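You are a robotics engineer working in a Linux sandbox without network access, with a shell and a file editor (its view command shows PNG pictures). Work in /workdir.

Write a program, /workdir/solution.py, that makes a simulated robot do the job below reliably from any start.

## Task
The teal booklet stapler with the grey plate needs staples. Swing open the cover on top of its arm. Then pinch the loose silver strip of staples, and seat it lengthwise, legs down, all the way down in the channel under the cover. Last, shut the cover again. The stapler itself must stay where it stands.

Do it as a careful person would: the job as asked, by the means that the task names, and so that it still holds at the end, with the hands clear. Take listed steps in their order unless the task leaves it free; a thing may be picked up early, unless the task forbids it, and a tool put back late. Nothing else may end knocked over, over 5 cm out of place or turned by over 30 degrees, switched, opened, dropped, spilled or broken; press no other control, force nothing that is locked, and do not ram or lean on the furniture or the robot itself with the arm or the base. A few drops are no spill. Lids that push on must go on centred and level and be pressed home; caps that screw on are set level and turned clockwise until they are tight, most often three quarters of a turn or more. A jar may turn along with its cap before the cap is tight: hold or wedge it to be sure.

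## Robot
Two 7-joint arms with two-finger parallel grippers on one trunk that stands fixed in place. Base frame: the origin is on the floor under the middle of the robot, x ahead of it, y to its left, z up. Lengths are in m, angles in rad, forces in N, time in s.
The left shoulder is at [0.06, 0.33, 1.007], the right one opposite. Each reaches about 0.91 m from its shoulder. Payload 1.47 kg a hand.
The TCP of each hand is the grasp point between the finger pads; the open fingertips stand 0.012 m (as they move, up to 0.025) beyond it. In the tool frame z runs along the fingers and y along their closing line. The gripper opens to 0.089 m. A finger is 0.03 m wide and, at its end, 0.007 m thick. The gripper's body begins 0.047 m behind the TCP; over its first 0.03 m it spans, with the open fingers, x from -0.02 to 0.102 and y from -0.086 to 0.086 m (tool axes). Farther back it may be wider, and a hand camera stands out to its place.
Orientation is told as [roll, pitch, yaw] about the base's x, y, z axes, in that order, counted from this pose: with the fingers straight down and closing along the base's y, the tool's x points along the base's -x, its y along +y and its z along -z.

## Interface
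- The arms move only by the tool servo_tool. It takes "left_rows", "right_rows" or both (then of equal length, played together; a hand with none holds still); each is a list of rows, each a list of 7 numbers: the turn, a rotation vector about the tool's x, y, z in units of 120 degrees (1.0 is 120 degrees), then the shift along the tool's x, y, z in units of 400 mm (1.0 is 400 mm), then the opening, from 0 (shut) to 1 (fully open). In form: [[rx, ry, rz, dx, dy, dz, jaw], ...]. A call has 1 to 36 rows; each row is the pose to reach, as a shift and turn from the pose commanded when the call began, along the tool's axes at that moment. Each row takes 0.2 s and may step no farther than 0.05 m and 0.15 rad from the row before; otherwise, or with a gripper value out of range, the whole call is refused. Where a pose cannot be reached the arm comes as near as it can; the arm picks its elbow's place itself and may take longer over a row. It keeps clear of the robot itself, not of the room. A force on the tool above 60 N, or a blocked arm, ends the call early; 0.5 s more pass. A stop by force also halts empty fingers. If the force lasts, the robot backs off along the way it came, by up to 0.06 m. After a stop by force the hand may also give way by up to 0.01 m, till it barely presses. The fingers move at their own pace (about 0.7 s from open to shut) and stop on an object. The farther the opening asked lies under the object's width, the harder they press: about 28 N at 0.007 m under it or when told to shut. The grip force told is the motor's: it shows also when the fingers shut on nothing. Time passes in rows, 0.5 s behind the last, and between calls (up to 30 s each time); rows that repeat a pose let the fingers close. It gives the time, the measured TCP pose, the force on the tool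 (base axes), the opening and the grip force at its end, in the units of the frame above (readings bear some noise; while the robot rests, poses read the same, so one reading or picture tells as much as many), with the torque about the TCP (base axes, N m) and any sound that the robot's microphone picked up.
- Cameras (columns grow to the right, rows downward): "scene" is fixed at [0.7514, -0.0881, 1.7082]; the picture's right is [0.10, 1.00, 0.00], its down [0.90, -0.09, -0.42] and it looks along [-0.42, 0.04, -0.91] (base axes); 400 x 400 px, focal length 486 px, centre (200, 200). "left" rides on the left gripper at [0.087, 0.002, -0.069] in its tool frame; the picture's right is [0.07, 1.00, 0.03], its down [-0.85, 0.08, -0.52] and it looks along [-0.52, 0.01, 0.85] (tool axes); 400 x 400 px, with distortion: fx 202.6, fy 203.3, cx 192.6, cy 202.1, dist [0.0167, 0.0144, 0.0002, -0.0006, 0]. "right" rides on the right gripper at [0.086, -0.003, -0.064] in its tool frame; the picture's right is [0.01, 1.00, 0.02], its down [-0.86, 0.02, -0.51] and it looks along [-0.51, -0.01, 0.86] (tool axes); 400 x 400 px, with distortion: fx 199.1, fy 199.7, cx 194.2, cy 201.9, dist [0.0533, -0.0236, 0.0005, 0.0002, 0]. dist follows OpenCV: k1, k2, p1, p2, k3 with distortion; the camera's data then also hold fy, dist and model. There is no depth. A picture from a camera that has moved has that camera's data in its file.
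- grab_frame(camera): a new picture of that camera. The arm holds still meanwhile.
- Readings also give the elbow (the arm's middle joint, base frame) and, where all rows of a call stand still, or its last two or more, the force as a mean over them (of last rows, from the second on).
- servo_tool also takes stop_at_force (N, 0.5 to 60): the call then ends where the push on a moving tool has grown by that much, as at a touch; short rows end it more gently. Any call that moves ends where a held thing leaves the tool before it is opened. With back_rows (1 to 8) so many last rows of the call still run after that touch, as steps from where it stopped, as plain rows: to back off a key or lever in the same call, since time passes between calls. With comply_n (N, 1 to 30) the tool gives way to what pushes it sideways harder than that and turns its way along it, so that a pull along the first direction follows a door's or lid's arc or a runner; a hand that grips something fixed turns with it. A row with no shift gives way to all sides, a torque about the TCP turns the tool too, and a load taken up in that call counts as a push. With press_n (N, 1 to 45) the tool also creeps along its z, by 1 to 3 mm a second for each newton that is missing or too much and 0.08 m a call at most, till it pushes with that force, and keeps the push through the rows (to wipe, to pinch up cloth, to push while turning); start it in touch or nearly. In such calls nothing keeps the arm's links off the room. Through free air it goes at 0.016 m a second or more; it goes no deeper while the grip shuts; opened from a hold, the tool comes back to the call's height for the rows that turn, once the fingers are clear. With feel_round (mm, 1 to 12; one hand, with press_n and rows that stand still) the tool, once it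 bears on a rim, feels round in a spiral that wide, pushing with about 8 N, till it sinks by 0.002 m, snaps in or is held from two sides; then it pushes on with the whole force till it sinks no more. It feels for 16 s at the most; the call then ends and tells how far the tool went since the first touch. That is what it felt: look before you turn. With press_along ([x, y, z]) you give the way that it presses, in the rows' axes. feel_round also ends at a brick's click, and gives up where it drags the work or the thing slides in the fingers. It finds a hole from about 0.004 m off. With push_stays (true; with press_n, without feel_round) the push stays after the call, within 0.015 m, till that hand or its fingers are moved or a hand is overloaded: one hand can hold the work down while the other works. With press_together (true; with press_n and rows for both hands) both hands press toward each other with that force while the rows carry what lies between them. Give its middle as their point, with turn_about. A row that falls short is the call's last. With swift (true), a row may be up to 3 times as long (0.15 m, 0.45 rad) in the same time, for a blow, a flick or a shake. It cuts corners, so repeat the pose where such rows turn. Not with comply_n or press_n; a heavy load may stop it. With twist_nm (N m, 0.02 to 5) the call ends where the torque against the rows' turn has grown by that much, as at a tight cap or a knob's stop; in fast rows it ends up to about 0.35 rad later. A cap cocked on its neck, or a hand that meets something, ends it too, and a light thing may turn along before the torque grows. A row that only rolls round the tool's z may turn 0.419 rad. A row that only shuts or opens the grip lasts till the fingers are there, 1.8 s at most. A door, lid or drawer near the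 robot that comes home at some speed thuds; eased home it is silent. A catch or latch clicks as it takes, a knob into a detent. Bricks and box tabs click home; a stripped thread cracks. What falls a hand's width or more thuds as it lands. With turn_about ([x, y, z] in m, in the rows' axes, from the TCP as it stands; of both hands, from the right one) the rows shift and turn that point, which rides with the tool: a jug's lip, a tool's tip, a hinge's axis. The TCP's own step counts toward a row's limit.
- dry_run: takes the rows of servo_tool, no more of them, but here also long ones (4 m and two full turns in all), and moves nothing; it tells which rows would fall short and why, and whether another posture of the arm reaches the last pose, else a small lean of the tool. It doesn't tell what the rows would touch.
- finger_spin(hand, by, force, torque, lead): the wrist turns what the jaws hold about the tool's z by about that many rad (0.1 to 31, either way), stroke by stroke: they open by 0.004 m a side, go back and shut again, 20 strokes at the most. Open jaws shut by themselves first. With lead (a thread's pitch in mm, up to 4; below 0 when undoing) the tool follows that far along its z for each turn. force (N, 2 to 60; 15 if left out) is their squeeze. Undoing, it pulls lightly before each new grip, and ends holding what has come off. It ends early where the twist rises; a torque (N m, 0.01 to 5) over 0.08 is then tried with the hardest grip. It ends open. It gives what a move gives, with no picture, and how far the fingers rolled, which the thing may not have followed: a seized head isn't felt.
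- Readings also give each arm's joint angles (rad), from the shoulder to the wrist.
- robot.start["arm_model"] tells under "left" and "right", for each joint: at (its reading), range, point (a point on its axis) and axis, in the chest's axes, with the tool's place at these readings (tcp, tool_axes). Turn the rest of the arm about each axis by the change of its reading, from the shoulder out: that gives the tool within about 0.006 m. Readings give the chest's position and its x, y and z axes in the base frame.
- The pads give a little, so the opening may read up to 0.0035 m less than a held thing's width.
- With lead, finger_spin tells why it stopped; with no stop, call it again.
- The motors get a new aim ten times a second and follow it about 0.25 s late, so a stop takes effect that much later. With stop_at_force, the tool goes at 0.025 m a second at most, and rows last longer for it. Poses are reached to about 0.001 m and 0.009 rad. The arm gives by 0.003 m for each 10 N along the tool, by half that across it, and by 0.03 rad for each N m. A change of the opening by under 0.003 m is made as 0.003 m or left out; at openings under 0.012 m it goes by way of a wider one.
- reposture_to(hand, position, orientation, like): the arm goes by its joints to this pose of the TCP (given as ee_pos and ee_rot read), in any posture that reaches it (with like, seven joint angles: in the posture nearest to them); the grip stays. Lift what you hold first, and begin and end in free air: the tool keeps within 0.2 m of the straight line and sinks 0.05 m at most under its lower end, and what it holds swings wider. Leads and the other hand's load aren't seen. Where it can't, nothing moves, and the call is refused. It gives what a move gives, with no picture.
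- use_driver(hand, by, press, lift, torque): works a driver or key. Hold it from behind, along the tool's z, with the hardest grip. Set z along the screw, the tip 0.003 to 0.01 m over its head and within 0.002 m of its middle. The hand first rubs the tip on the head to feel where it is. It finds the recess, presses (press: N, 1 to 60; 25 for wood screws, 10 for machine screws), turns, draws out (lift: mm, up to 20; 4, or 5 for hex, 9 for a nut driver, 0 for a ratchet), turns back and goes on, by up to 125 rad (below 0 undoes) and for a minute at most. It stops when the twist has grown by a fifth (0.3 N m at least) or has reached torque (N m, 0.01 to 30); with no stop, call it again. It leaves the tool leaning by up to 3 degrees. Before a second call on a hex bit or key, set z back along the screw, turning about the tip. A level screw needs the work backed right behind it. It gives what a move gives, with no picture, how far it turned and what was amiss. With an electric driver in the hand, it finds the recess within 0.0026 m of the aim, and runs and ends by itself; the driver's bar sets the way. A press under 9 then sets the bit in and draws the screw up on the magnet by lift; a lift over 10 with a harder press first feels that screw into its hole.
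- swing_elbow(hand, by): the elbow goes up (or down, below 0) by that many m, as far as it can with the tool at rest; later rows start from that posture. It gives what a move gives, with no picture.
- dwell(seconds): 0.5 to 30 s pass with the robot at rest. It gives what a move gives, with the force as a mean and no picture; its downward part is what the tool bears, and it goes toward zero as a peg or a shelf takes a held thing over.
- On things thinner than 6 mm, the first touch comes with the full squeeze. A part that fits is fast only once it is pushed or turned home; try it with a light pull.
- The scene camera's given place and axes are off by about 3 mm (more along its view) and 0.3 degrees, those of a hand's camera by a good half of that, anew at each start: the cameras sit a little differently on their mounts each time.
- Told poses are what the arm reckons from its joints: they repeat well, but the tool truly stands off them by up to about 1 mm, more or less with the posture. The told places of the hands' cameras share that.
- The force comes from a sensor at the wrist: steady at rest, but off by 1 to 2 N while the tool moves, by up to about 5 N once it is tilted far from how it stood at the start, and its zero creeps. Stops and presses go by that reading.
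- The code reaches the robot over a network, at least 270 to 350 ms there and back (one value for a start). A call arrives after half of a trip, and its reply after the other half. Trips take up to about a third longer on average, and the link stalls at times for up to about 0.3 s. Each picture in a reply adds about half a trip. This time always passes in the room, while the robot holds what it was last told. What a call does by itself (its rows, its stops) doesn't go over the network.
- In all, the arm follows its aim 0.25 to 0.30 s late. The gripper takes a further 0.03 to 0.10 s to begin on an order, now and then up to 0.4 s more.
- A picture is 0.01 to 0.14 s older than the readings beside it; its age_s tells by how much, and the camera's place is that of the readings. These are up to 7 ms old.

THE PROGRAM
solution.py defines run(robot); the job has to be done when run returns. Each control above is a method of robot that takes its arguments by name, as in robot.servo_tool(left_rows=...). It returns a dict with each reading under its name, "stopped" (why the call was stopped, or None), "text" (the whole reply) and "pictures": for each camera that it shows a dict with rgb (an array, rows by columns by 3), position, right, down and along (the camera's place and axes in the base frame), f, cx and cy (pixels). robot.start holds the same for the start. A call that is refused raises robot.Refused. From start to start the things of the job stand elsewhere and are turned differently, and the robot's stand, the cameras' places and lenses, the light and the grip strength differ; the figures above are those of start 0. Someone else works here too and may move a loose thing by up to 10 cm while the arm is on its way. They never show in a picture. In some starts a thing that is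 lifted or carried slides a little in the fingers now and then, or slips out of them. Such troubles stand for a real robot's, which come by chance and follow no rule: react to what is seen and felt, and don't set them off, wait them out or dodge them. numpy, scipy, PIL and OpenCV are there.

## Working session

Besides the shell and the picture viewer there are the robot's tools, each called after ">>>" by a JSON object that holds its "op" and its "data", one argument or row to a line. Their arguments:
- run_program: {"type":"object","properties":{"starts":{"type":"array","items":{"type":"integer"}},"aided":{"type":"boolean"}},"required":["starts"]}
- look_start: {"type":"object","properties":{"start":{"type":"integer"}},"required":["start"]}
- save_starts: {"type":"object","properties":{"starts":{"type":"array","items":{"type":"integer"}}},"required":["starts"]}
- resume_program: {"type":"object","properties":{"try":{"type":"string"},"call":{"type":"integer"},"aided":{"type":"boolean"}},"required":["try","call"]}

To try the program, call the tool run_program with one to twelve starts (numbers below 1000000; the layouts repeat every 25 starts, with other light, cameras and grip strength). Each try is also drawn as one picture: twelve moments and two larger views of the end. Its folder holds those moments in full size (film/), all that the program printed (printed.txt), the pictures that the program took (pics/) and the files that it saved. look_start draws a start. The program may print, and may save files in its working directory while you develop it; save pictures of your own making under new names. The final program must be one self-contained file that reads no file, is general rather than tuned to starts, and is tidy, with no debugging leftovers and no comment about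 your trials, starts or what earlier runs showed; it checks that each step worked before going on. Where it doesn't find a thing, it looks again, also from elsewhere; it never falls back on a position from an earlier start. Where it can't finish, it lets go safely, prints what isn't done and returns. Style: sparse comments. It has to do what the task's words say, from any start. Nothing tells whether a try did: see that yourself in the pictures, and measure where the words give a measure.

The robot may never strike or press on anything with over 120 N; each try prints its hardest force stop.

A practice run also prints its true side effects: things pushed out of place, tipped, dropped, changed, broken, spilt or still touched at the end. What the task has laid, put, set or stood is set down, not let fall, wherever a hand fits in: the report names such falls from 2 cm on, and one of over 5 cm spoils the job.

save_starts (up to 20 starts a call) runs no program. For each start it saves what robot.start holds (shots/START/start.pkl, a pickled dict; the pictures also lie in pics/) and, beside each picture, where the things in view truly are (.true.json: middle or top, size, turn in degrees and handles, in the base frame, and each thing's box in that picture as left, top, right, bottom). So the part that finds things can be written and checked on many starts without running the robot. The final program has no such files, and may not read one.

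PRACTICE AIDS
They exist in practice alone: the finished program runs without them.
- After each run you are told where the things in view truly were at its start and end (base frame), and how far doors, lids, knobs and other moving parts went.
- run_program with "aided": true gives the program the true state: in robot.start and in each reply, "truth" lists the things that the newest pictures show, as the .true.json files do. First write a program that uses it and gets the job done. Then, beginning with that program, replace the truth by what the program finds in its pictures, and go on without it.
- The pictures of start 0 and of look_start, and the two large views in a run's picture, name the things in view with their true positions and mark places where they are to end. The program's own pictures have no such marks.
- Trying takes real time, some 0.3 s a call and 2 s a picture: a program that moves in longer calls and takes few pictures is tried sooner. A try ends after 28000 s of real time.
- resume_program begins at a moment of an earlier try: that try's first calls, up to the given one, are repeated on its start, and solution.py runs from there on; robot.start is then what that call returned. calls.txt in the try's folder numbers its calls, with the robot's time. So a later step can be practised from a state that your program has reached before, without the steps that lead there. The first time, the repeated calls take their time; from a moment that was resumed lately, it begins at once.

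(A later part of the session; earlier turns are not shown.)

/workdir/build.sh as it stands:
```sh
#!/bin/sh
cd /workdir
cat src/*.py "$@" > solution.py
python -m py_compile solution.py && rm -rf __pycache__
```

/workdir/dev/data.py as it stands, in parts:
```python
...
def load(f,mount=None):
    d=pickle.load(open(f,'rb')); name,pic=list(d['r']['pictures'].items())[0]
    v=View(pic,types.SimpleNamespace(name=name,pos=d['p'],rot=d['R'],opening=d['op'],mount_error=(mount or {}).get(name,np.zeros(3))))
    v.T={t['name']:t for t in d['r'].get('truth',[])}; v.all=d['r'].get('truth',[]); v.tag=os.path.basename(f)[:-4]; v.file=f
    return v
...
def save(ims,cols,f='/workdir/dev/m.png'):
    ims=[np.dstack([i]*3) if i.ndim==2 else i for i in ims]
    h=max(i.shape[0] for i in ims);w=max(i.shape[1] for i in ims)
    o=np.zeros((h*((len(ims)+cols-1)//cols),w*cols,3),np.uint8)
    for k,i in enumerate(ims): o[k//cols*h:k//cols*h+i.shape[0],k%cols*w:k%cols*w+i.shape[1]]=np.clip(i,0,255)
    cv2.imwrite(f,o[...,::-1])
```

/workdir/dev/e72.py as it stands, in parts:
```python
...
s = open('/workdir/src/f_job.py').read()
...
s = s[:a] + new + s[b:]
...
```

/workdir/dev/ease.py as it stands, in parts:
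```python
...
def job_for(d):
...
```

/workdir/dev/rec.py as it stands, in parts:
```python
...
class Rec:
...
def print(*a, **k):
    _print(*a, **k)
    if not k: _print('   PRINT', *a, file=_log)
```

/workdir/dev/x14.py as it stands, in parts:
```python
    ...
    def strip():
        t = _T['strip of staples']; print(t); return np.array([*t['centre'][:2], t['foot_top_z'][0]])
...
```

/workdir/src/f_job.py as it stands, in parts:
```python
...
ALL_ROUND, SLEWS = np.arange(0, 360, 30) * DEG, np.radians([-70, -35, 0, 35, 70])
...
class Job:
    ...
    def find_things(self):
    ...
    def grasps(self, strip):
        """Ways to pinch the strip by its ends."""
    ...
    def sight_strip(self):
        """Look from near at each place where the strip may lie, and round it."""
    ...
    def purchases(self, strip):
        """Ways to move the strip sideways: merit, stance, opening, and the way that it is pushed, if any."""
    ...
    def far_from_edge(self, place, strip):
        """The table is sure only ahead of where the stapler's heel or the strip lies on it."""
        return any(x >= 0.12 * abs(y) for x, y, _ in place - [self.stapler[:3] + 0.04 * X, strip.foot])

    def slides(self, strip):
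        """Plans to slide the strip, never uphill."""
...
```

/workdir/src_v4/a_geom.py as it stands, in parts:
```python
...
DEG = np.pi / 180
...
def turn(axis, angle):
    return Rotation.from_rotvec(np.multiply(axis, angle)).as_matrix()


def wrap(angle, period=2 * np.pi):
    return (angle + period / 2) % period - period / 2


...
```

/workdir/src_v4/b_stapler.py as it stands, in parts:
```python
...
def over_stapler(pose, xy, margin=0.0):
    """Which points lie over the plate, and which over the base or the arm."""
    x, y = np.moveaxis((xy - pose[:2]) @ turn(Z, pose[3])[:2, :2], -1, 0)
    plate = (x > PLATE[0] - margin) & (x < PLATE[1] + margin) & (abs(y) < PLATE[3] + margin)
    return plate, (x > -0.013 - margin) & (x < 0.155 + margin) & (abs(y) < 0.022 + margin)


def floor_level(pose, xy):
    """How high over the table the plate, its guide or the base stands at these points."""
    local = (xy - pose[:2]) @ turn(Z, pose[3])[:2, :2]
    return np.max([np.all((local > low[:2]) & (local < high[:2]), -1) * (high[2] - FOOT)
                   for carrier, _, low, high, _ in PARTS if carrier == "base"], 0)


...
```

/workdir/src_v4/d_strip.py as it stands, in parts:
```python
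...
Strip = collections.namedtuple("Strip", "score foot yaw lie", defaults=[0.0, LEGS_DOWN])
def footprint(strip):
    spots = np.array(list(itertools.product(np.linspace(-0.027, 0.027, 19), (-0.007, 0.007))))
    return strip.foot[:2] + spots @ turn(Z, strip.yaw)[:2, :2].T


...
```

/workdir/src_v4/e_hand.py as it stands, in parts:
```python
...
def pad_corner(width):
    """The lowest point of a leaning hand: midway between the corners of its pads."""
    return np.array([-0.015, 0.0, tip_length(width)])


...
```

>>> {"op": "run_program", "data": {
  "starts": [600,601,602,603,604,605,606,607,608,609,610,611]
}}

```text
start 600: the program ran to its end; ended at 222 s after 130 calls; force stops 0; side effects: none; picture: runs/128_start600/film.png
truly, at the start (base frame, m): stapler cover middle [0.576, -0.078, 0.885], turned to 16.0 degrees (shut 0.0, open 100.0); strip of staples middle [0.545, 0.081, 0.804], turned 35.0 degrees; stapler magazine top [0.594, -0.078, 0.848], turned 91.0 degrees; book middle [0.593, -0.373, 0.901], turned -178.0 degrees; stapler arm middle [0.594, -0.078, 0.848], turned to -0.0 degrees (shut 0.0, open 11.0)
truly, at the end (base frame, m): stapler cover middle [0.584, -0.077, 0.865], turned to -0.0 degrees (shut 0.0, open 100.0); strip of staples middle [80.638, 17.039, -99.996], turned 0.0 degrees; stapler magazine top [0.594, -0.077, 0.848], turned 90.0 degrees; book middle [0.593, -0.373, 0.901], turned -178.0 degrees
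truly, parts that move: stapler cover turns from 0 (shut) to 100 (open) degrees: 16 at the start, -0 to 99.5 on the way, -0 at the end; stapler arm turns from 0 (shut) to 11 (open) degrees: -0 at the start, -0 to -0 on the way, -0 at the end; embosser lever turns from 0 (shut) to 20 (open) degrees: -0 at the start, -0 to -0 on the way, -0 at the end; postal scale tare button slides from 0 (shut) to 2 (open) mm: -0 at the start, -0 to -0 on the way, -0 at the end; tag punch lever turns from 0 (shut) to 22 (open) degrees: -0 at the start, -0 to -0 on the way, -0 at the end
The stapler is loaded and shut.

start 601: the program ran to its end; ended at 234 s after 139 calls; force stops 0; side effects: none; picture: runs/128_start601/film.png
truly, at the start (base frame, m): stapler cover middle [0.515, -0.012, 0.879], turned to 15.4 degrees (shut 0.0, open 100.0); strip of staples middle [0.581, 0.221, 0.798], turned -114.0 degrees; stapler magazine top [0.532, -0.012, 0.843], turned 91.0 degrees; book middle [0.581, -0.261, 0.897], turned 30.0 degrees; stapler arm middle [0.532, -0.012, 0.842], turned to -0.0 degrees (shut 0.0, open 11.0)
truly, at the end (base frame, m): stapler cover middle [0.518, -0.013, 0.86], turned to -0.0 degrees (shut 0.0, open 100.0); strip of staples middle [0.473, -0.015, 0.835], turned 179.0 degrees; stapler magazine top [0.528, -0.012, 0.843], turned 91.0 degrees; book middle [0.581, -0.261, 0.897], turned 30.0 degrees; bottle of craft paint middle [0.616, 0.378, 0.843], turned -78.0 degrees
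truly, parts that move: stapler cover turns from 0 (shut) to 100 (open) degrees: 15.4 at the start, -0 to 95.4 on the way, -0 at the end; stapler arm turns from 0 (shut) to 11 (open) degrees: -0 at the start, -0 to 2.2 on the way, -0 at the end; embosser lever turns from 0 (shut) to 20 (open) degrees: -0 at the start, -0 to -0 on the way, -0 at the end; postal scale tare button slides from 0 (shut) to 2 (open) mm: -0 at the start, -0 to -0 on the way, -0 at the end; tag punch lever turns from 0 (shut) to 22 (open) degrees: -0 at the start, -0 to -0 on the way, -0 at the end
The stapler is loaded and shut.

start 602: the program ran to its end; ended at 805 s after 474 calls; force stops 0; side effects: none; picture: runs/128_start602/film.png
truly, at the start (base frame, m): stapler cover middle [0.574, -0.035, 0.883], turned to 17.4 degrees (shut 0.0, open 100.0); strip of staples middle [0.562, 0.23, 0.8], turned -40.0 degrees; stapler magazine top [0.592, -0.032, 0.844], turned 98.0 degrees; stapler arm middle [0.592, -0.032, 0.843], turned to -0.0 degrees (shut 0.0, open 11.0); bottle of craft paint middle [0.64, -0.235, 0.847], turned -174.0 degrees
truly, at the end (base frame, m): stapler cover middle [0.479, -0.052, 0.917], turned to 100.0 degrees (shut 0.0, open 100.0); strip of staples middle [0.575, 0.02, 0.8], turned 111.0 degrees; stapler magazine top [0.594, -0.035, 0.844], turned 98.0 degrees; blank mug middle [0.63, 0.416, 0.844], turned 1.0 degrees
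truly, parts that move: stapler cover turns from 0 (shut) to 100 (open) degrees: 17.4 at the start, 17 to 100 on the way, 100 at the end; stapler arm turns from 0 (shut) to 11 (open) degrees: -0 at the start, -0 to -0 on the way, -0 at the end; postal scale tare button slides from 0 (shut) to 2 (open) mm: -0 at the start, -0 to -0 on the way, -0 at the end; tag punch lever turns from 0 (shut) to 22 (open) degrees: -0 at the start, -0 to -0 on the way, -0 at the end; embosser lever turns from 0 (shut) to 20 (open) degrees: -0 at the start, -0 to -0 on the way, -0 at the end
The strip slipped from the fingers.
Could not seat the strip: the strip is out of reach.
Could not seat the strip: the strip is out of reach.
Could not seat the strip: the strip is out of reach.
Could not seat the strip: the strip is out of reach.
Could not seat the strip: the strip is out of reach.
Could not seat the strip: the strip is out of reach.
Not done: seat the strip, shut the cover.

start 603: the program ran to its end; ended at 222 s after 131 calls; force stops 0; side effects: none; picture: runs/128_start603/film.png
truly, at the start (base frame, m): stapler cover middle [0.502, 0.011, 0.869], turned to -0.0 degrees (shut 0.0, open 100.0); strip of staples middle [0.465, 0.22, 0.808], turned 164.0 degrees; stapler magazine top [0.511, 0.012, 0.852], turned 93.0 degrees; stapler arm middle [0.511, 0.012, 0.851], turned to -0.0 degrees (shut 0.0, open 11.0)
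truly, at the end (base frame, m): stapler cover middle [0.498, 0.013, 0.869], turned to -0.0 degrees (shut 0.0, open 100.0); strip of staples middle [0.452, 0.012, 0.844], turned -178.0 degrees; stapler magazine top [0.508, 0.013, 0.852], turned 93.0 degrees; tumbler middle [0.555, -0.251, 0.851], turned 178.0 degrees
truly, parts that move: stapler cover turns from 0 (shut) to 100 (open) degrees: -0 at the start, -0 to 95.4 on the way, -0 at the end; stapler arm turns from 0 (shut) to 11 (open) degrees: -0 at the start, -0 to 1.1 on the way, -0 at the end; embosser lever turns from 0 (shut) to 20 (open) degrees: -0 at the start, -0 to -0 on the way, -0 at the end; tag punch lever turns from 0 (shut) to 22 (open) degrees: -0 at the start, -0 to -0 on the way, -0 at the end; postal scale tare button slides from 0 (shut) to 2 (open) mm: -0 at the start, -0 to -0 on the way, -0 at the end
The stapler is loaded and shut.

start 604: the program ran to its end; ended at 732 s after 419 calls; force stops 0; side effects: none; picture: runs/128_start604/film.png
truly, at the start (base frame, m): stapler cover middle [0.579, -0.121, 0.873], turned to -0.0 degrees (shut 0.0, open 100.0); strip of staples middle [0.656, 0.19, 0.812], turned -148.0 degrees; stapler magazine top [0.588, -0.121, 0.857], turned 88.0 degrees; stapler arm middle [0.588, -0.121, 0.856], turned to -0.0 degrees (shut 0.0, open 11.0)
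truly, at the end (base frame, m): stapler cover middle [0.479, -0.12, 0.932], turned to 95.8 degrees (shut 0.0, open 100.0); strip of staples middle [0.561, -0.093, 0.812], turned 176.0 degrees; stapler magazine top [0.59, -0.124, 0.857], turned 88.0 degrees; book middle [0.631, 0.397, 0.92], turned 124.0 degrees
truly, parts that move: stapler cover turns from 0 (shut) to 100 (open) degrees: -0 at the start, -0 to 95.8 on the way, 95.8 at the end; stapler arm turns from 0 (shut) to 11 (open) degrees: -0 at the start, -0 to -0 on the way, -0 at the end; embosser lever turns from 0 (shut) to 20 (open) degrees: -0 at the start, -0 to -0 on the way, -0 at the end; postal scale tare button slides from 0 (shut) to 2 (open) mm: -0 at the start, -0 to -0 on the way, -0 at the end; tag punch lever turns from 0 (shut) to 22 (open) degrees: -0 at the start, -0 to -0 on the way, -0 at the end
Could not seat the strip: the strip is out of reach.
The strip slipped from the fingers.
Could not seat the strip: the strip is out of reach.
Could not seat the strip: the strip is out of reach.
Could not seat the strip: the strip is out of reach.
Could not seat the strip: the strip is out of reach.
Could not seat the strip: the strip is out of reach.
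Not done: seat the strip, shut the cover.

start 605: the program ran to its end; ended at 282 s after 167 calls; force stops 0; side effects: none; picture: runs/128_start605/film.png
truly, at the start (base frame, m): stapler cover middle [0.627, -0.083, 0.858], turned to -0.0 degrees (shut 0.0, open 100.0); strip of staples middle [0.606, 0.124, 0.797], turned -11.0 degrees; stapler magazine top [0.637, -0.084, 0.841], turned 84.0 degrees; bottle of craft paint middle [0.576, -0.266, 0.844], turned -79.0 degrees
truly, at the end (base frame, m): stapler cover middle [0.627, -0.083, 0.858], turned to -0.0 degrees (shut 0.0, open 100.0); strip of staples middle [0.582, -0.078, 0.834], turned -7.0 degrees; stapler magazine top [0.637, -0.084, 0.841], turned 85.0 degrees; bottle of craft paint middle [0.576, -0.266, 0.844], turned -79.0 degrees
truly, parts that move: stapler cover turns from 0 (shut) to 100 (open) degrees: -0 at the start, -0 to 96.1 on the way, -0 at the end; stapler arm turns from 0 (shut) to 11 (open) degrees: -0 at the start, -0 to -0 on the way, -0 at the end; postal scale tare button slides from 0 (shut) to 2 (open) mm: -0 at the start, -0 to -0 on the way, -0 at the end; tag punch lever turns from 0 (shut) to 22 (open) degrees: -0 at the start, -0 to -0 on the way, -0 at the end; embosser lever turns from 0 (shut) to 20 (open) degrees: -0 at the start, -0 to -0 on the way, -0 at the end; bag sealer time dial turns from -90 (shut) to 90 (open) degrees: -90 at the start, -90 to -90 on the way, -90 at the end
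The stapler is loaded and shut.

start 606: the program ran to its end; ended at 234 s after 139 calls; force stops 0; side effects: none; picture: runs/128_start606/film.png
truly, at the start (base frame, m): stapler cover middle [0.551, -0.179, 0.856], turned to -0.0 degrees (shut 0.0, open 100.0); strip of staples middle [0.502, 0.11, 0.794], turned -130.0 degrees; stapler magazine top [0.56, -0.182, 0.839], turned 72.0 degrees; stapler arm middle [0.56, -0.182, 0.838], turned to -0.0 degrees (shut 0.0, open 11.0); milk jug middle [0.607, 0.295, 0.841], turned 43.0 degrees
truly, at the end (base frame, m): stapler cover middle [0.551, -0.179, 0.856], turned to -0.0 degrees (shut 0.0, open 100.0); strip of staples middle [81.021, 14.882, -100.006], turned 161.0 degrees; stapler magazine top [0.56, -0.182, 0.839], turned 72.0 degrees; milk jug middle [0.607, 0.295, 0.841], turned 43.0 degrees
truly, parts that move: stapler cover turns from 0 (shut) to 100 (open) degrees: -0 at the start, -0 to 95.3 on the way, -0 at the end; stapler arm turns from 0 (shut) to 11 (open) degrees: -0 at the start, -0 to -0 on the way, -0 at the end; embosser lever turns from 0 (shut) to 20 (open) degrees: -0 at the start, -0 to -0 on the way, -0 at the end; postal scale tare button slides from 0 (shut) to 2 (open) mm: -0 at the start, -0 to -0 on the way, -0 at the end; tag punch lever turns from 0 (shut) to 22 (open) degrees: -0 at the start, -0 to -0 on the way, -0 at the end
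The stapler is loaded and shut.

start 607: the program ran to its end; ended at 512 s after 282 calls; force stops 0; side effects: none; picture: runs/128_start607/film.png
truly, at the start (base frame, m): stapler cover middle [0.58, -0.116, 0.854], turned to -0.0 degrees (shut 0.0, open 100.0); strip of staples middle [0.805, -0.081, 0.793], turned 126.0 degrees; stapler magazine top [0.589, -0.115, 0.838], turned 93.0 degrees; stapler arm middle [0.589, -0.115, 0.837], turned to -0.0 degrees (shut 0.0, open 11.0); can of dog food middle [0.627, 0.166, 0.844], turned -99.0 degrees
truly, at the end (base frame, m): stapler cover middle [0.581, -0.114, 0.854], turned to -0.0 degrees (shut 0.0, open 100.0); stapler magazine top [0.591, -0.114, 0.838], turned 93.0 degrees
truly, parts that move: stapler cover turns from 0 (shut) to 100 (open) degrees: -0 at the start, -0 to 97.8 on the way, -0 at the end; stapler arm turns from 0 (shut) to 11 (open) degrees: -0 at the start, -0 to -0 on the way, -0 at the end; postal scale tare button slides from 0 (shut) to 2 (open) mm: -0 at the start, -0 to -0 on the way, -0 at the end; embosser lever turns from 0 (shut) to 20 (open) degrees: -0 at the start, -0 to -0 on the way, -0 at the end; tag punch lever turns from 0 (shut) to 22 (open) degrees: -0 at the start, -0 to -0 on the way, -0 at the end; bag sealer time dial turns from -90 (shut) to 90 (open) degrees: -90 at the start, -90 to -90 on the way, -90 at the end
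The strip slipped from the fingers.
The stapler is loaded and shut.

start 608: the program ran to its end; ended at 362 s after 200 calls; force stops 0; side effects: none; picture: runs/128_start608/film.png
truly, at the start (base frame, m): stapler cover middle [0.572, -0.095, 0.878], turned to 11.0 degrees (shut 0.0, open 100.0); strip of staples middle [0.603, 0.076, 0.803], turned 66.0 degrees; stapler magazine top [0.586, -0.091, 0.847], turned 105.0 degrees; book middle [0.528, -0.359, 0.909], turned 126.0 degrees; pot of basil middle [0.538, 0.32, 0.925], turned -57.0 degrees; stapler arm middle [0.586, -0.091, 0.847], turned to -0.0 degrees (shut 0.0, open 11.0)
truly, at the end (base frame, m): stapler cover middle [0.576, -0.094, 0.864], turned to -0.0 degrees (shut 0.0, open 100.0); strip of staples middle [80.628, 16.667, -99.997], turned 15.0 degrees; stapler magazine top [0.586, -0.091, 0.847], turned 105.0 degrees; book middle [0.528, -0.359, 0.909], turned 126.0 degrees
truly, parts that move: stapler cover turns from 0 (shut) to 100 (open) degrees: 11 at the start, -0 to 95.2 on the way, -0 at the end; stapler arm turns from 0 (shut) to 11 (open) degrees: -0 at the start, -0 to -0 on the way, -0 at the end; embosser lever turns from 0 (shut) to 20 (open) degrees: -0 at the start, -0 to -0 on the way, -0 at the end; postal scale tare button slides from 0 (shut) to 2 (open) mm: -0 at the start, -0 to -0 on the way, -0 at the end; tag punch lever turns from 0 (shut) to 22 (open) degrees: -0 at the start, -0 to -0 on the way, -0 at the end; bag sealer time dial turns from -90 (shut) to 90 (open) degrees: -90 at the start, -90 to -90 on the way, -90 at the end
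The stapler is loaded and shut.

start 609: the program ran to its end; ended at 533 s after 338 calls; force stops 0; side effects: none; picture: runs/128_start609/film.png
truly, at the start (base frame, m): stapler cover middle [0.575, 0.037, 0.868], turned to -0.0 degrees (shut 0.0, open 100.0); strip of staples middle [0.664, 0.309, 0.807], turned -22.0 degrees; stapler magazine top [0.585, 0.035, 0.851], turned 83.0 degrees; bottle of hardener middle [0.525, 0.199, 0.883], turned -50.0 degrees; stapler arm middle [0.585, 0.035, 0.851], turned to -0.0 degrees (shut 0.0, open 11.0)
truly, at the end (base frame, m): stapler cover middle [0.474, 0.049, 0.926], turned to 96.2 degrees (shut 0.0, open 100.0); strip of staples middle [0.603, 0.184, 0.807], turned -59.0 degrees; stapler magazine top [0.585, 0.036, 0.851], turned 83.0 degrees; bottle of hardener middle [0.525, 0.199, 0.883], turned -50.0 degrees
truly, parts that move: stapler cover turns from 0 (shut) to 100 (open) degrees: -0 at the start, -0 to 96.2 on the way, 96.2 at the end; stapler arm turns from 0 (shut) to 11 (open) degrees: -0 at the start, -0 to -0 on the way, -0 at the end; embosser lever turns from 0 (shut) to 20 (open) degrees: -0 at the start, -0 to -0 on the way, -0 at the end; postal scale tare button slides from 0 (shut) to 2 (open) mm: -0 at the start, -0 to -0 on the way, -0 at the end; tag punch lever turns from 0 (shut) to 22 (open) degrees: -0 at the start, -0 to -0 on the way, -0 at the end
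The strip slipped from the fingers.
Could not seat the strip: the strip is out of reach.
Could not seat the strip: the strip is out of reach.
Could not seat the strip: the strip is out of reach.
Could not seat the strip: the strip is out of reach.
Could not seat the strip: the strip is out of reach.
Could not seat the strip: the strip is out of reach.
Not done: seat the strip, shut the cover.

start 610: the program ran to its end; ended at 222 s after 134 calls; force stops 0; side effects: none; picture: runs/128_start610/film.png
truly, at the start (base frame, m): stapler cover middle [0.568, -0.098, 0.874], turned to -0.0 degrees (shut 0.0, open 100.0); strip of staples middle [0.547, 0.228, 0.812], turned -29.0 degrees; stapler magazine top [0.578, -0.099, 0.857], turned 83.0 degrees; mug middle [0.514, -0.366, 0.857], turned -147.0 degrees; stapler arm middle [0.577, -0.099, 0.856], turned to -0.0 degrees (shut 0.0, open 11.0); booklet stapler middle [0.608, -0.103, 0.84], turned 83.0 degrees
truly, at the end (base frame, m): stapler cover middle [0.568, -0.098, 0.874], turned to -0.0 degrees (shut 0.0, open 100.0); strip of staples middle [80.801, 15.943, -99.988], turned -7.0 degrees; stapler magazine top [0.578, -0.099, 0.857], turned 83.0 degrees; mug middle [0.514, -0.366, 0.857], turned -147.0 degrees
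truly, parts that move: stapler cover turns from 0 (shut) to 100 (open) degrees: -0 at the start, -0 to 95.8 on the way, -0 at the end; stapler arm turns from 0 (shut) to 11 (open) degrees: -0 at the start, -0 to -0 on the way, -0 at the end; embosser lever turns from 0 (shut) to 20 (open) degrees: -0 at the start, -0 to -0 on the way, -0 at the end; postal scale tare button slides from 0 (shut) to 2 (open) mm: -0 at the start, -0 to -0 on the way, -0 at the end; tag punch lever turns from 0 (shut) to 22 (open) degrees: -0 at the start, -0 to -0 on the way, -0 at the end
The stapler is loaded and shut.

start 611: the program ran to its end; ended at 311 s after 185 calls; force stops 0; side effects: none; picture: runs/128_start611/film.png
truly, at the start (base frame, m): stapler cover middle [0.58, -0.014, 0.864], turned to -0.0 degrees (shut 0.0, open 100.0); strip of staples middle [0.526, 0.299, 0.803], turned -11.0 degrees; stapler magazine top [0.589, -0.011, 0.848], turned 110.0 degrees; stapler arm middle [0.589, -0.011, 0.847], turned to -0.0 degrees (shut 0.0, open 11.0)
truly, at the end (base frame, m): stapler cover middle [0.582, -0.011, 0.864], turned to -0.0 degrees (shut 0.0, open 100.0); strip of staples middle [78.035, 26.475, -99.997], turned -160.0 degrees; stapler magazine top [0.591, -0.008, 0.848], turned 109.0 degrees; book middle [0.575, 0.491, 0.922], turned -62.0 degrees
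truly, parts that move: stapler cover turns from 0 (shut) to 100 (open) degrees: -0 at the start, -0 to 96.3 on the way, -0 at the end; stapler arm turns from 0 (shut) to 11 (open) degrees: -0 at the start, -0 to 11 on the way, -0 at the end; postal scale tare button slides from 0 (shut) to 2 (open) mm: -0 at the start, -0 to -0 on the way, -0 at the end; tag punch lever turns from 0 (shut) to 22 (open) degrees: -0 at the start, -0 to -0 on the way, -0 at the end; embosser lever turns from 0 (shut) to 20 (open) degrees: -0 at the start, -0 to -0 on the way, -0 at the end
The stapler is loaded and shut.
```

```bash
cd /workdir; rm -rf src_v5; cp -r src src_v5; for s in 602 604 609; do echo == $s; grep grab_frame runs/128_start$s/calls.txt | awk '{printf "%s ", $1}' | cut -c1-520; echo; grep -v "grab_frame\|dry_run" runs/128_start$s/calls.txt | grep -i "left the\|stopped" | head -3 | cut -c1-200; done; sed -n '60,64p' runs/128_start602/calls.txt | cut -c1-200; cat dev/ease5.py
```

```text
== 602
3 4 6 7 9 10 12 13 15 16 18 19 21 22 24 25 27 28 37 50 60 72 79 82 97 114 131 164 207 241 250 251 253 254 256 257 259 260 262 263 265 266 268 269 271 272 274 275 286 295 296 298 299 301 302 304 305 307 308 310 311 313 314 316 317 319 320 331 340 341 343 344 346 347 349 350 352 353 355 356 358 359 361 362 364 365 377 386 387 389 390 392 393 395 396 398 399 401 402 404 405 407 408 410 411 422 432 433 435 436 438 439 441 442 444 445 447 448 450 451 453 454 456 457 468 

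== 604
3 4 6 7 9 10 12 13 15 16 18 19 21 22 24 25 27 28 37 51 67 81 90 97 98 100 101 103 104 106 107 109 110 112 113 115 116 118 119 121 122 140 157 162 173 189 205 232 241 242 244 245 247 248 250 251 253 254 256 257 259 260 262 263 265 266 277 287 288 290 291 293 294 296 297 299 300 302 303 305 306 308 309 311 312 321 331 332 334 335 337 338 340 341 343 344 346 347 349 350 352 353 355 356 365 375 376 378 379 381 382 384 385 387 388 390 391 393 394 396 397 399 400 412 

== 609
3 4 6 7 9 10 12 13 15 16 18 19 21 22 24 25 27 28 37 50 61 75 82 85 101 108 109 111 112 114 115 117 118 120 121 123 124 126 127 129 130 132 133 142 151 152 154 155 157 158 160 161 163 164 166 167 169 170 172 173 175 176 186 196 197 199 200 202 203 205 206 208 209 211 212 214 215 217 218 220 221 231 242 243 245 246 248 249 251 252 254 255 257 258 260 261 263 264 266 267 284 294 295 297 298 300 301 303 304 306 307 309 310 312 313 315 316 318 319 331 

60 98.6 s grab_frame
61 99.1 s dry_run
62 101.9 s servo_tool
63 102.3 s dry_run
64 105.2 s servo_tool
from ease import *
last={}
for f in sorted(glob.glob('/workdir/runs/*/table.pkl')): last[int(f.split('_start')[1].split('/')[0])%25]=os.path.dirname(f)
for k,d in sorted(last.items()):
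    job=job_for(d); out='%2d '%k; job.stapler[4]=0
    out+='hold '+' '.join('%.2f'%job.best_hold(h,job.pinch_pose(0))[0] for h in job.hands)
    out+=' pry'
    for h in job.hands:
        e,s=job.hook_ease(h); out+=' %.2f'%(e*job.best_hold(h,job.hook_pose(h,s))[0])
    job.stapler[4]=96*DEG
    out+=' chan '+' | '.join(' '.join('%.2f'%job.channel_ease(h,l) for l in LEANS) for h in job.hands)
    print(out, 'y %.2f'%job.stapler[1], 'reach',['%.2f'%h.spare_reach(*job.pinch_pose(0)) for h in job.hands])
```

View /workdir/runs/128_start604/film.png

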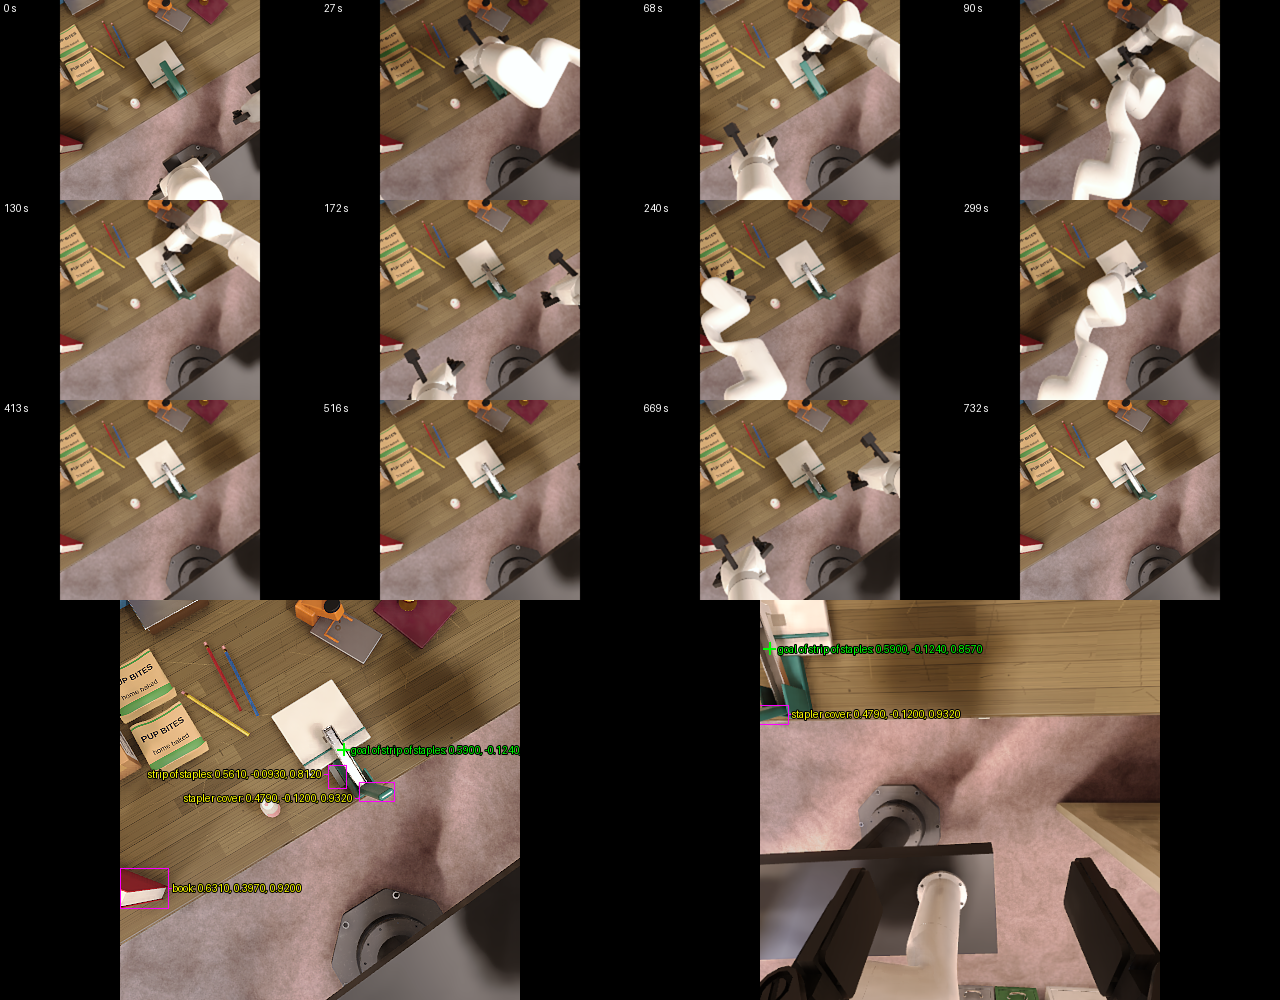

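```bash
cd /workdir; cat dev/ease.py; cat > dev/x27.py <<'EOF'
def run(robot):
    global _log
    _log = open('log.txt', 'w')
    job = Job(Rec(robot)); job.find_things(); s = job.sight_strip()
    pickle.dump(tuple(s), open('strip.pkl', 'wb')); print(s, len(job.grasps(s)), len(list(job.purchases(s))), len(list(job.slides(s))))
EOF
./build.sh dev/rec.py dev/x27.py
```

```text
from data import *
for f in sorted(glob.glob('/workdir/src/[e-f]_*.py')): exec(compile(open(f).read(),f,'exec'))
import re
S=pickle.load(open(sorted(glob.glob('/workdir/shots/*/start.pkl'))[0],'rb'))
def job_for(d):
    T=pickle.load(open(d+'/table.pkl','rb')); job=Job(types.SimpleNamespace(start=S)); job.stapler=T['stapler'].copy()
    t=Table.__new__(Table); t.__dict__.update(T['table']); t.grid=Grid(*AREA,0.01)
    raised=(t.heights>0.025)&~np.any(over_stapler(job.stapler,t.grid.xy,0.035),0)
    t.gaps=ndimage.distance_transform_edt(~(raised[...,None]&(np.arange(-0.005,0.6,0.01)<t.heights[...,None])),sampling=0.01)
    job.table=t
    m=re.search(r"afar \[\('(\S+)', (\[[^\]]*\]), (\d+)",open(d+'/log.txt').read())
    job.leads=[Strip(float(m[1]),np.array(eval(m[2]))/1000,int(m[3])*DEG)]
    for h in job.hands: h.aim,h.aim_rot=h.home
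    return job
if __name__=='__main__':
  last={}
  for f in sorted(glob.glob('/workdir/runs/*/table.pkl')): last[int(f.split('_start')[1].split('/')[0])%25]=os.path.dirname(f)
  for k,d in sorted(last.items()):
    job=job_for(d); out='%2d '%k
    job.stapler[4]=0; t=time.time()
    f=lambda m,h:'%.2f(%3d %2d %2d %2d)'%(m,h[0]*1000,h[1]*1000,h[2]/DEG+.1,h[3]/DEG+.1)
    out+='hold '+' '.join(f(*job.best_hold(h.mate,job.pinch_pose(0))) for h in job.hands)
    for h in job.hands:
        e,k=job.hook_ease(h); out+=' pry %.2f/%2d '%(e,k/DEG+.1)+f(*job.best_hold(h,job.hook_pose(h,k)))
    print(out); continue
    job.stapler[4]=97*DEG
    out+=' chan '+' | '.join(' '.join('%.2f'%job.channel_ease(h,l) for l in LEANS) for h in job.hands)
    t=time.time(); G=job.grasps(job.leads[0]); t=time.time()-t
    out+=' g '+' '.join('%s%d/%d:%.2f'%(g.hand.name[0],wrap(g.heading)/DEG,g.lean/DEG+.1,g.merit) for g in G[:2])
    print(out)
  print(t)
```

>>> {"op": "resume_program", "data": {
  "try": "128_start602",
  "call": 247
}}

```text
start 602: the program ran to its end; ended at 553 s after 59 calls; force stops 0; side effects: none; picture: runs/129_start602/film.png
truly, at the start (base frame, m): stapler cover middle [0.574, -0.035, 0.883], turned to 17.4 degrees (shut 0.0, open 100.0); strip of staples middle [0.562, 0.23, 0.8], turned -40.0 degrees; stapler magazine top [0.592, -0.032, 0.844], turned 98.0 degrees; stapler arm middle [0.592, -0.032, 0.843], turned to -0.0 degrees (shut 0.0, open 11.0); bottle of craft paint middle [0.64, -0.235, 0.847], turned -174.0 degrees
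truly, at the end (base frame, m): stapler cover middle [0.479, -0.052, 0.917], turned to 100.0 degrees (shut 0.0, open 100.0); strip of staples middle [0.575, 0.02, 0.8], turned 111.0 degrees; stapler magazine top [0.594, -0.035, 0.844], turned 98.0 degrees; stapler arm middle [0.594, -0.035, 0.843], turned to -0.0 degrees (shut 0.0, open 11.0); booklet stapler middle [0.624, -0.031, 0.828], turned 98.0 degrees; pencil middle [0.83, 0.102, 0.8], turned -9.0 degrees; pencil middle [0.815, 0.197, 0.8], turned -8.0 degrees; tag punch middle [0.803, -0.149, 0.822], turned -59.0 degrees; tag punch lever middle [0.836, -0.129, 0.857], turned to -0.0 degrees (shut 0.0, open 22.0); pencil middle [0.857, 0.146, 0.8], turned 6.0 degrees; treat pouch middle [0.786, 0.317, 0.801]; blank mug middle [0.63, 0.416, 0.844], turned 1.0 degrees
truly, parts that move: stapler cover turns from 0 (shut) to 100 (open) degrees: 17.4 at the start, 17 to 100 on the way, 100 at the end; stapler arm turns from 0 (shut) to 11 (open) degrees: -0 at the start, -0 to -0 on the way, -0 at the end; postal scale tare button slides from 0 (shut) to 2 (open) mm: -0 at the start, -0 to -0 on the way, -0 at the end; tag punch lever turns from 0 (shut) to 22 (open) degrees: -0 at the start, -0 to -0 on the way, -0 at the end; embosser lever turns from 0 (shut) to 20 (open) degrees: -0 at the start, -0 to -0 on the way, -0 at the end; bag sealer time dial turns from -90 (shut) to 90 (open) degrees: -90 at the start, -90 to -90 on the way, -90 at the end
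Strip(score=np.float64(0.8786227107048035), foot=array([0.5747, 0.0192, 0.7957]), yaw=np.float64(1.9126420034781895), lie='legs down') 0 14 0
```

>>> {"op": "resume_program", "data": {
  "try": "128_start604",
  "call": 238
}}

```text
start 604: the program ran to its end; ended at 561 s after 56 calls; force stops 0; side effects: none; picture: runs/130_start604/film.png
truly, at the start (base frame, m): stapler cover middle [0.579, -0.121, 0.873], turned to -0.0 degrees (shut 0.0, open 100.0); strip of staples middle [0.656, 0.19, 0.812], turned -148.0 degrees; stapler magazine top [0.588, -0.121, 0.857], turned 88.0 degrees; stapler arm middle [0.588, -0.121, 0.856], turned to -0.0 degrees (shut 0.0, open 11.0)
truly, at the end (base frame, m): stapler cover middle [0.479, -0.12, 0.932], turned to 95.8 degrees (shut 0.0, open 100.0); strip of staples middle [0.561, -0.093, 0.812], turned 176.0 degrees; stapler magazine top [0.59, -0.124, 0.857], turned 88.0 degrees; stapler arm middle [0.59, -0.124, 0.856], turned to -0.0 degrees (shut 0.0, open 11.0); booklet stapler middle [0.621, -0.125, 0.84], turned 88.0 degrees; bottle of craft paint middle [0.582, 0.064, 0.86], turned 105.0 degrees; pencil middle [0.832, 0.048, 0.813], turned 22.0 degrees; pencil middle [0.864, -0.04, 0.813], turned -8.0 degrees; pencil middle [0.895, -0.013, 0.813], turned -7.0 degrees; tag punch middle [0.841, -0.289, 0.834], turned -67.0 degrees; tag punch lever middle [0.875, -0.275, 0.87], turned to -0.0 degrees (shut 0.0, open 22.0); book middle [0.631, 0.397, 0.92], turned 124.0 degrees; treat pouch middle [0.845, 0.164, 0.814]; seal embosser middle [0.802, -0.456, 0.834], turned -75.0 degrees; embosser lever middle [0.827, -0.449, 0.905], turned to -0.0 degrees (shut 0.0, open 20.0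)
truly, parts that move: stapler cover turns from 0 (shut) to 100 (open) degrees: -0 at the start, -0 to 95.8 on the way, 95.8 at the end; stapler arm turns from 0 (shut) to 11 (open) degrees: -0 at the start, -0 to -0 on the way, -0 at the end; embosser lever turns from 0 (shut) to 20 (open) degrees: -0 at the start, -0 to -0 on the way, -0 at the end; tag punch lever turns from 0 (shut) to 22 (open) degrees: -0 at the start, -0 to -0 on the way, -0 at the end; postal scale tare button slides from 0 (shut) to 2 (open) mm: -0 at the start, -0 to -0 on the way, -0 at the end
Strip(score=np.float64(0.7829321622848511), foot=array([ 0.562 , -0.0926,  0.8105]), yaw=np.float64(3.0785114138088976), lie='legs down') 0 5 0
```

>>> {"op": "resume_program", "data": {
  "try": "128_start609",
  "call": 105
}}

```text
start 609: the program ran to its end; ended at 256 s after 48 calls; force stops 0; side effects: none; picture: runs/131_start609/film.png
truly, at the start (base frame, m): stapler cover middle [0.575, 0.037, 0.868], turned to -0.0 degrees (shut 0.0, open 100.0); strip of staples middle [0.664, 0.309, 0.807], turned -22.0 degrees; stapler magazine top [0.585, 0.035, 0.851], turned 83.0 degrees; bottle of hardener middle [0.525, 0.199, 0.883], turned -50.0 degrees; stapler arm middle [0.585, 0.035, 0.851], turned to -0.0 degrees (shut 0.0, open 11.0)
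truly, at the end (base frame, m): stapler cover middle [0.474, 0.049, 0.926], turned to 96.2 degrees (shut 0.0, open 100.0); strip of staples middle [0.603, 0.184, 0.807], turned -59.0 degrees; stapler magazine top [0.585, 0.036, 0.851], turned 83.0 degrees; bottle of hardener middle [0.525, 0.199, 0.883], turned -50.0 degrees; stapler arm middle [0.585, 0.036, 0.851], turned to -0.0 degrees (shut 0.0, open 11.0); booklet stapler middle [0.616, 0.032, 0.835], turned 83.0 degrees; treat pouch middle [0.776, 0.339, 0.809]; pencil middle [0.841, 0.251, 0.807], turned -1.0 degrees; pencil middle [0.858, 0.134, 0.807], turned -15.0 degrees; pencil middle [0.863, 0.212, 0.807], turned 5.0 degrees; treat pouch middle [0.921, 0.351, 0.809]; tag punch middle [0.871, -0.131, 0.829], turned -119.0 degrees; tag punch lever middle [0.904, -0.149, 0.865], turned to -0.0 degrees (shut 0.0, open 22.0)
truly, parts that move: stapler cover turns from 0 (shut) to 100 (open) degrees: -0 at the start, -0 to 96.2 on the way, 96.2 at the end; stapler arm turns from 0 (shut) to 11 (open) degrees: -0 at the start, -0 to -0 on the way, -0 at the end; embosser lever turns from 0 (shut) to 20 (open) degrees: -0 at the start, -0 to -0 on the way, -0 at the end; postal scale tare button slides from 0 (shut) to 2 (open) mm: -0 at the start, -0 to -0 on the way, -0 at the end; tag punch lever turns from 0 (shut) to 22 (open) degrees: -0 at the start, -0 to -0 on the way, -0 at the end
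Strip(score=np.float64(0.8772206902503967), foot=array([0.6038, 0.1843, 0.805 ]), yaw=np.float64(2.107259318816448), lie='legs down') 0 2 0
```

```bash
cd /workdir/dev; cat > ease7.py <<'EOF'
from ease import *
ims=[]
for d in ('129_start602','130_start604','131_start609'):
    d='/workdir/runs/'+d; job=job_for(d); s=Strip(*pickle.load(open(d+'/strip.pkl','rb')))
    print(d, job.stapler, 'local',(s.foot-job.stapler[:3])@turn(Z,job.stapler[3]), (s.yaw-job.stapler[3])/DEG)
    for m,st,w,p in job.purchases(s): print('  %.2f'%m, st.hand.name, round(wrap(st.heading)/DEG), round(st.lean/DEG), '%.2f'%st.merit, w, np.round(p,2), np.round((st.pos+st.rot@pad_corner(w)-s.foot)*1000))
    for heading in ALL_ROUND+job.stapler[3]:
        shift=0.04*turn(Z,heading)[:,0]
        levels=floor_level(job.stapler,footprint(s)+np.linspace(0,shift[:2],30)[:,None])
        print(round(wrap(heading)/DEG),'up' if np.any(levels>levels[0]) else '', '' if job.far_from_edge(s.foot+shift,s) else 'edge',end='; ')
    print()
    im=cv2.applyColorMap(np.uint8(job.table.heights*900),cv2.COLORMAP_TURBO)[...,::-1].copy()
    im[np.any(over_stapler(job.stapler,job.table.grid.xy),0)]//=2
    i,j=np.int32(np.round((s.foot[:2]-job.table.grid.low)/0.01)); im[i,j]=255
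    ims.append(cv2.resize(im[::-1,::-1],None,fx=5,fy=5,interpolation=cv2.INTER_NEAREST))
save(ims,2)
EOF
python ease7.py
```

```text
/workdir/runs/129_start602 [ 0.5082 -0.0479  0.8437  0.1469  1.7477] local [ 0.0757  0.0566 -0.048 ] 101.1698699085302
  1.70 left -70 35 1.01 0.0 [0.94 0.34 0.  ] [-16.  -6.   6.]
  1.70 left -70 45 1.01 0.0 [0.94 0.34 0.  ] [-16.  -6.   6.]
  1.70 left -70 35 1.01 0.0 [0.94 0.34 0.  ] [-16.  -6.   6.]
  1.70 left -70 45 1.01 0.0 [0.94 0.34 0.  ] [-16.  -6.   6.]
  1.45 left 20 17 0.50 0.0 [0.94 0.34 0.  ] [-10.  -4.   6.]
  1.45 right 20 17 0.50 0.0 [0.94 0.34 0.  ] [-10.  -4.   6.]
  1.45 left 20 17 0.50 0.0 [0.94 0.34 0.  ] [-10.  -4.   6.]
  1.45 right 20 17 0.50 0.0 [0.94 0.34 0.  ] [-10.  -4.   6.]
  1.06 right 20 17 0.53 0.0 [0.94 0.34 0.  ] [-16.  11.   6.]
  1.05 left 20 17 0.50 0.0 [0.94 0.34 0.  ] [-16.  11.   6.]
  0.87 left 20 17 0.73 0.0 [ 0.34 -0.94  0.  ] [-12.  35.   6.]
  0.78 right 20 17 0.57 0.0 [ 0.34 -0.94  0.  ] [-12.  35.   6.]
  0.87 left 20 17 0.73 0.0 [ 0.34 -0.94  0.  ] [-12.  35.   6.]
  0.78 right 20 17 0.57 0.0 [ 0.34 -0.94  0.  ] [-12.  35.   6.]
8 up ; 38 up ; 68 up ; 98  ; 128  edge; 158  edge; -172  edge; -142 up edge; -112 up ; -82 up ; -52 up ; -22 up ; 
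/workdir/runs/130_start604 [ 0.5038 -0.1189  0.8585 -0.0318  1.6815] local [ 0.0573  0.0281 -0.048 ] 178.20834226064116
  1.47 right -4 17 0.54 0.0 [-0.06 -1.    0.  ] [ 1. 17.  6.]
  1.47 left -4 17 0.53 0.0 [-0.06 -1.    0.  ] [ 1. 17.  6.]
  1.47 right -4 17 0.54 0.0 [-0.06 -1.    0.  ] [ 1. 17.  6.]
  1.47 left -4 17 0.53 0.0 [-0.06 -1.    0.  ] [ 1. 17.  6.]
  1.08 right 86 17 0.55 0.0 [-0.06 -1.    0.  ] [17. 10.  6.]
-2 up ; 28 up ; 58 up ; 88  ; 118  edge; 148  edge; 178 up edge; -152 up edge; -122 up edge; -92 up ; -62 up ; -32 up ; 
/workdir/runs/131_start609 [ 0.4995  0.0465  0.853  -0.1193  1.6789] local [ 0.0872  0.1492 -0.048 ] 127.57144821420268
  1.37 right 121 45 0.35 0.0 [0.86 0.51 0.  ] [-15.  -9.   6.]
  1.37 right 121 45 0.35 0.0 [0.86 0.51 0.  ] [-15.  -9.   6.]
-7  ; 23  ; 53  ; 83  ; 113  ; 143  ; 173  ; -157  ; -127  ; -97  ; -67  ; -37  ; 
```

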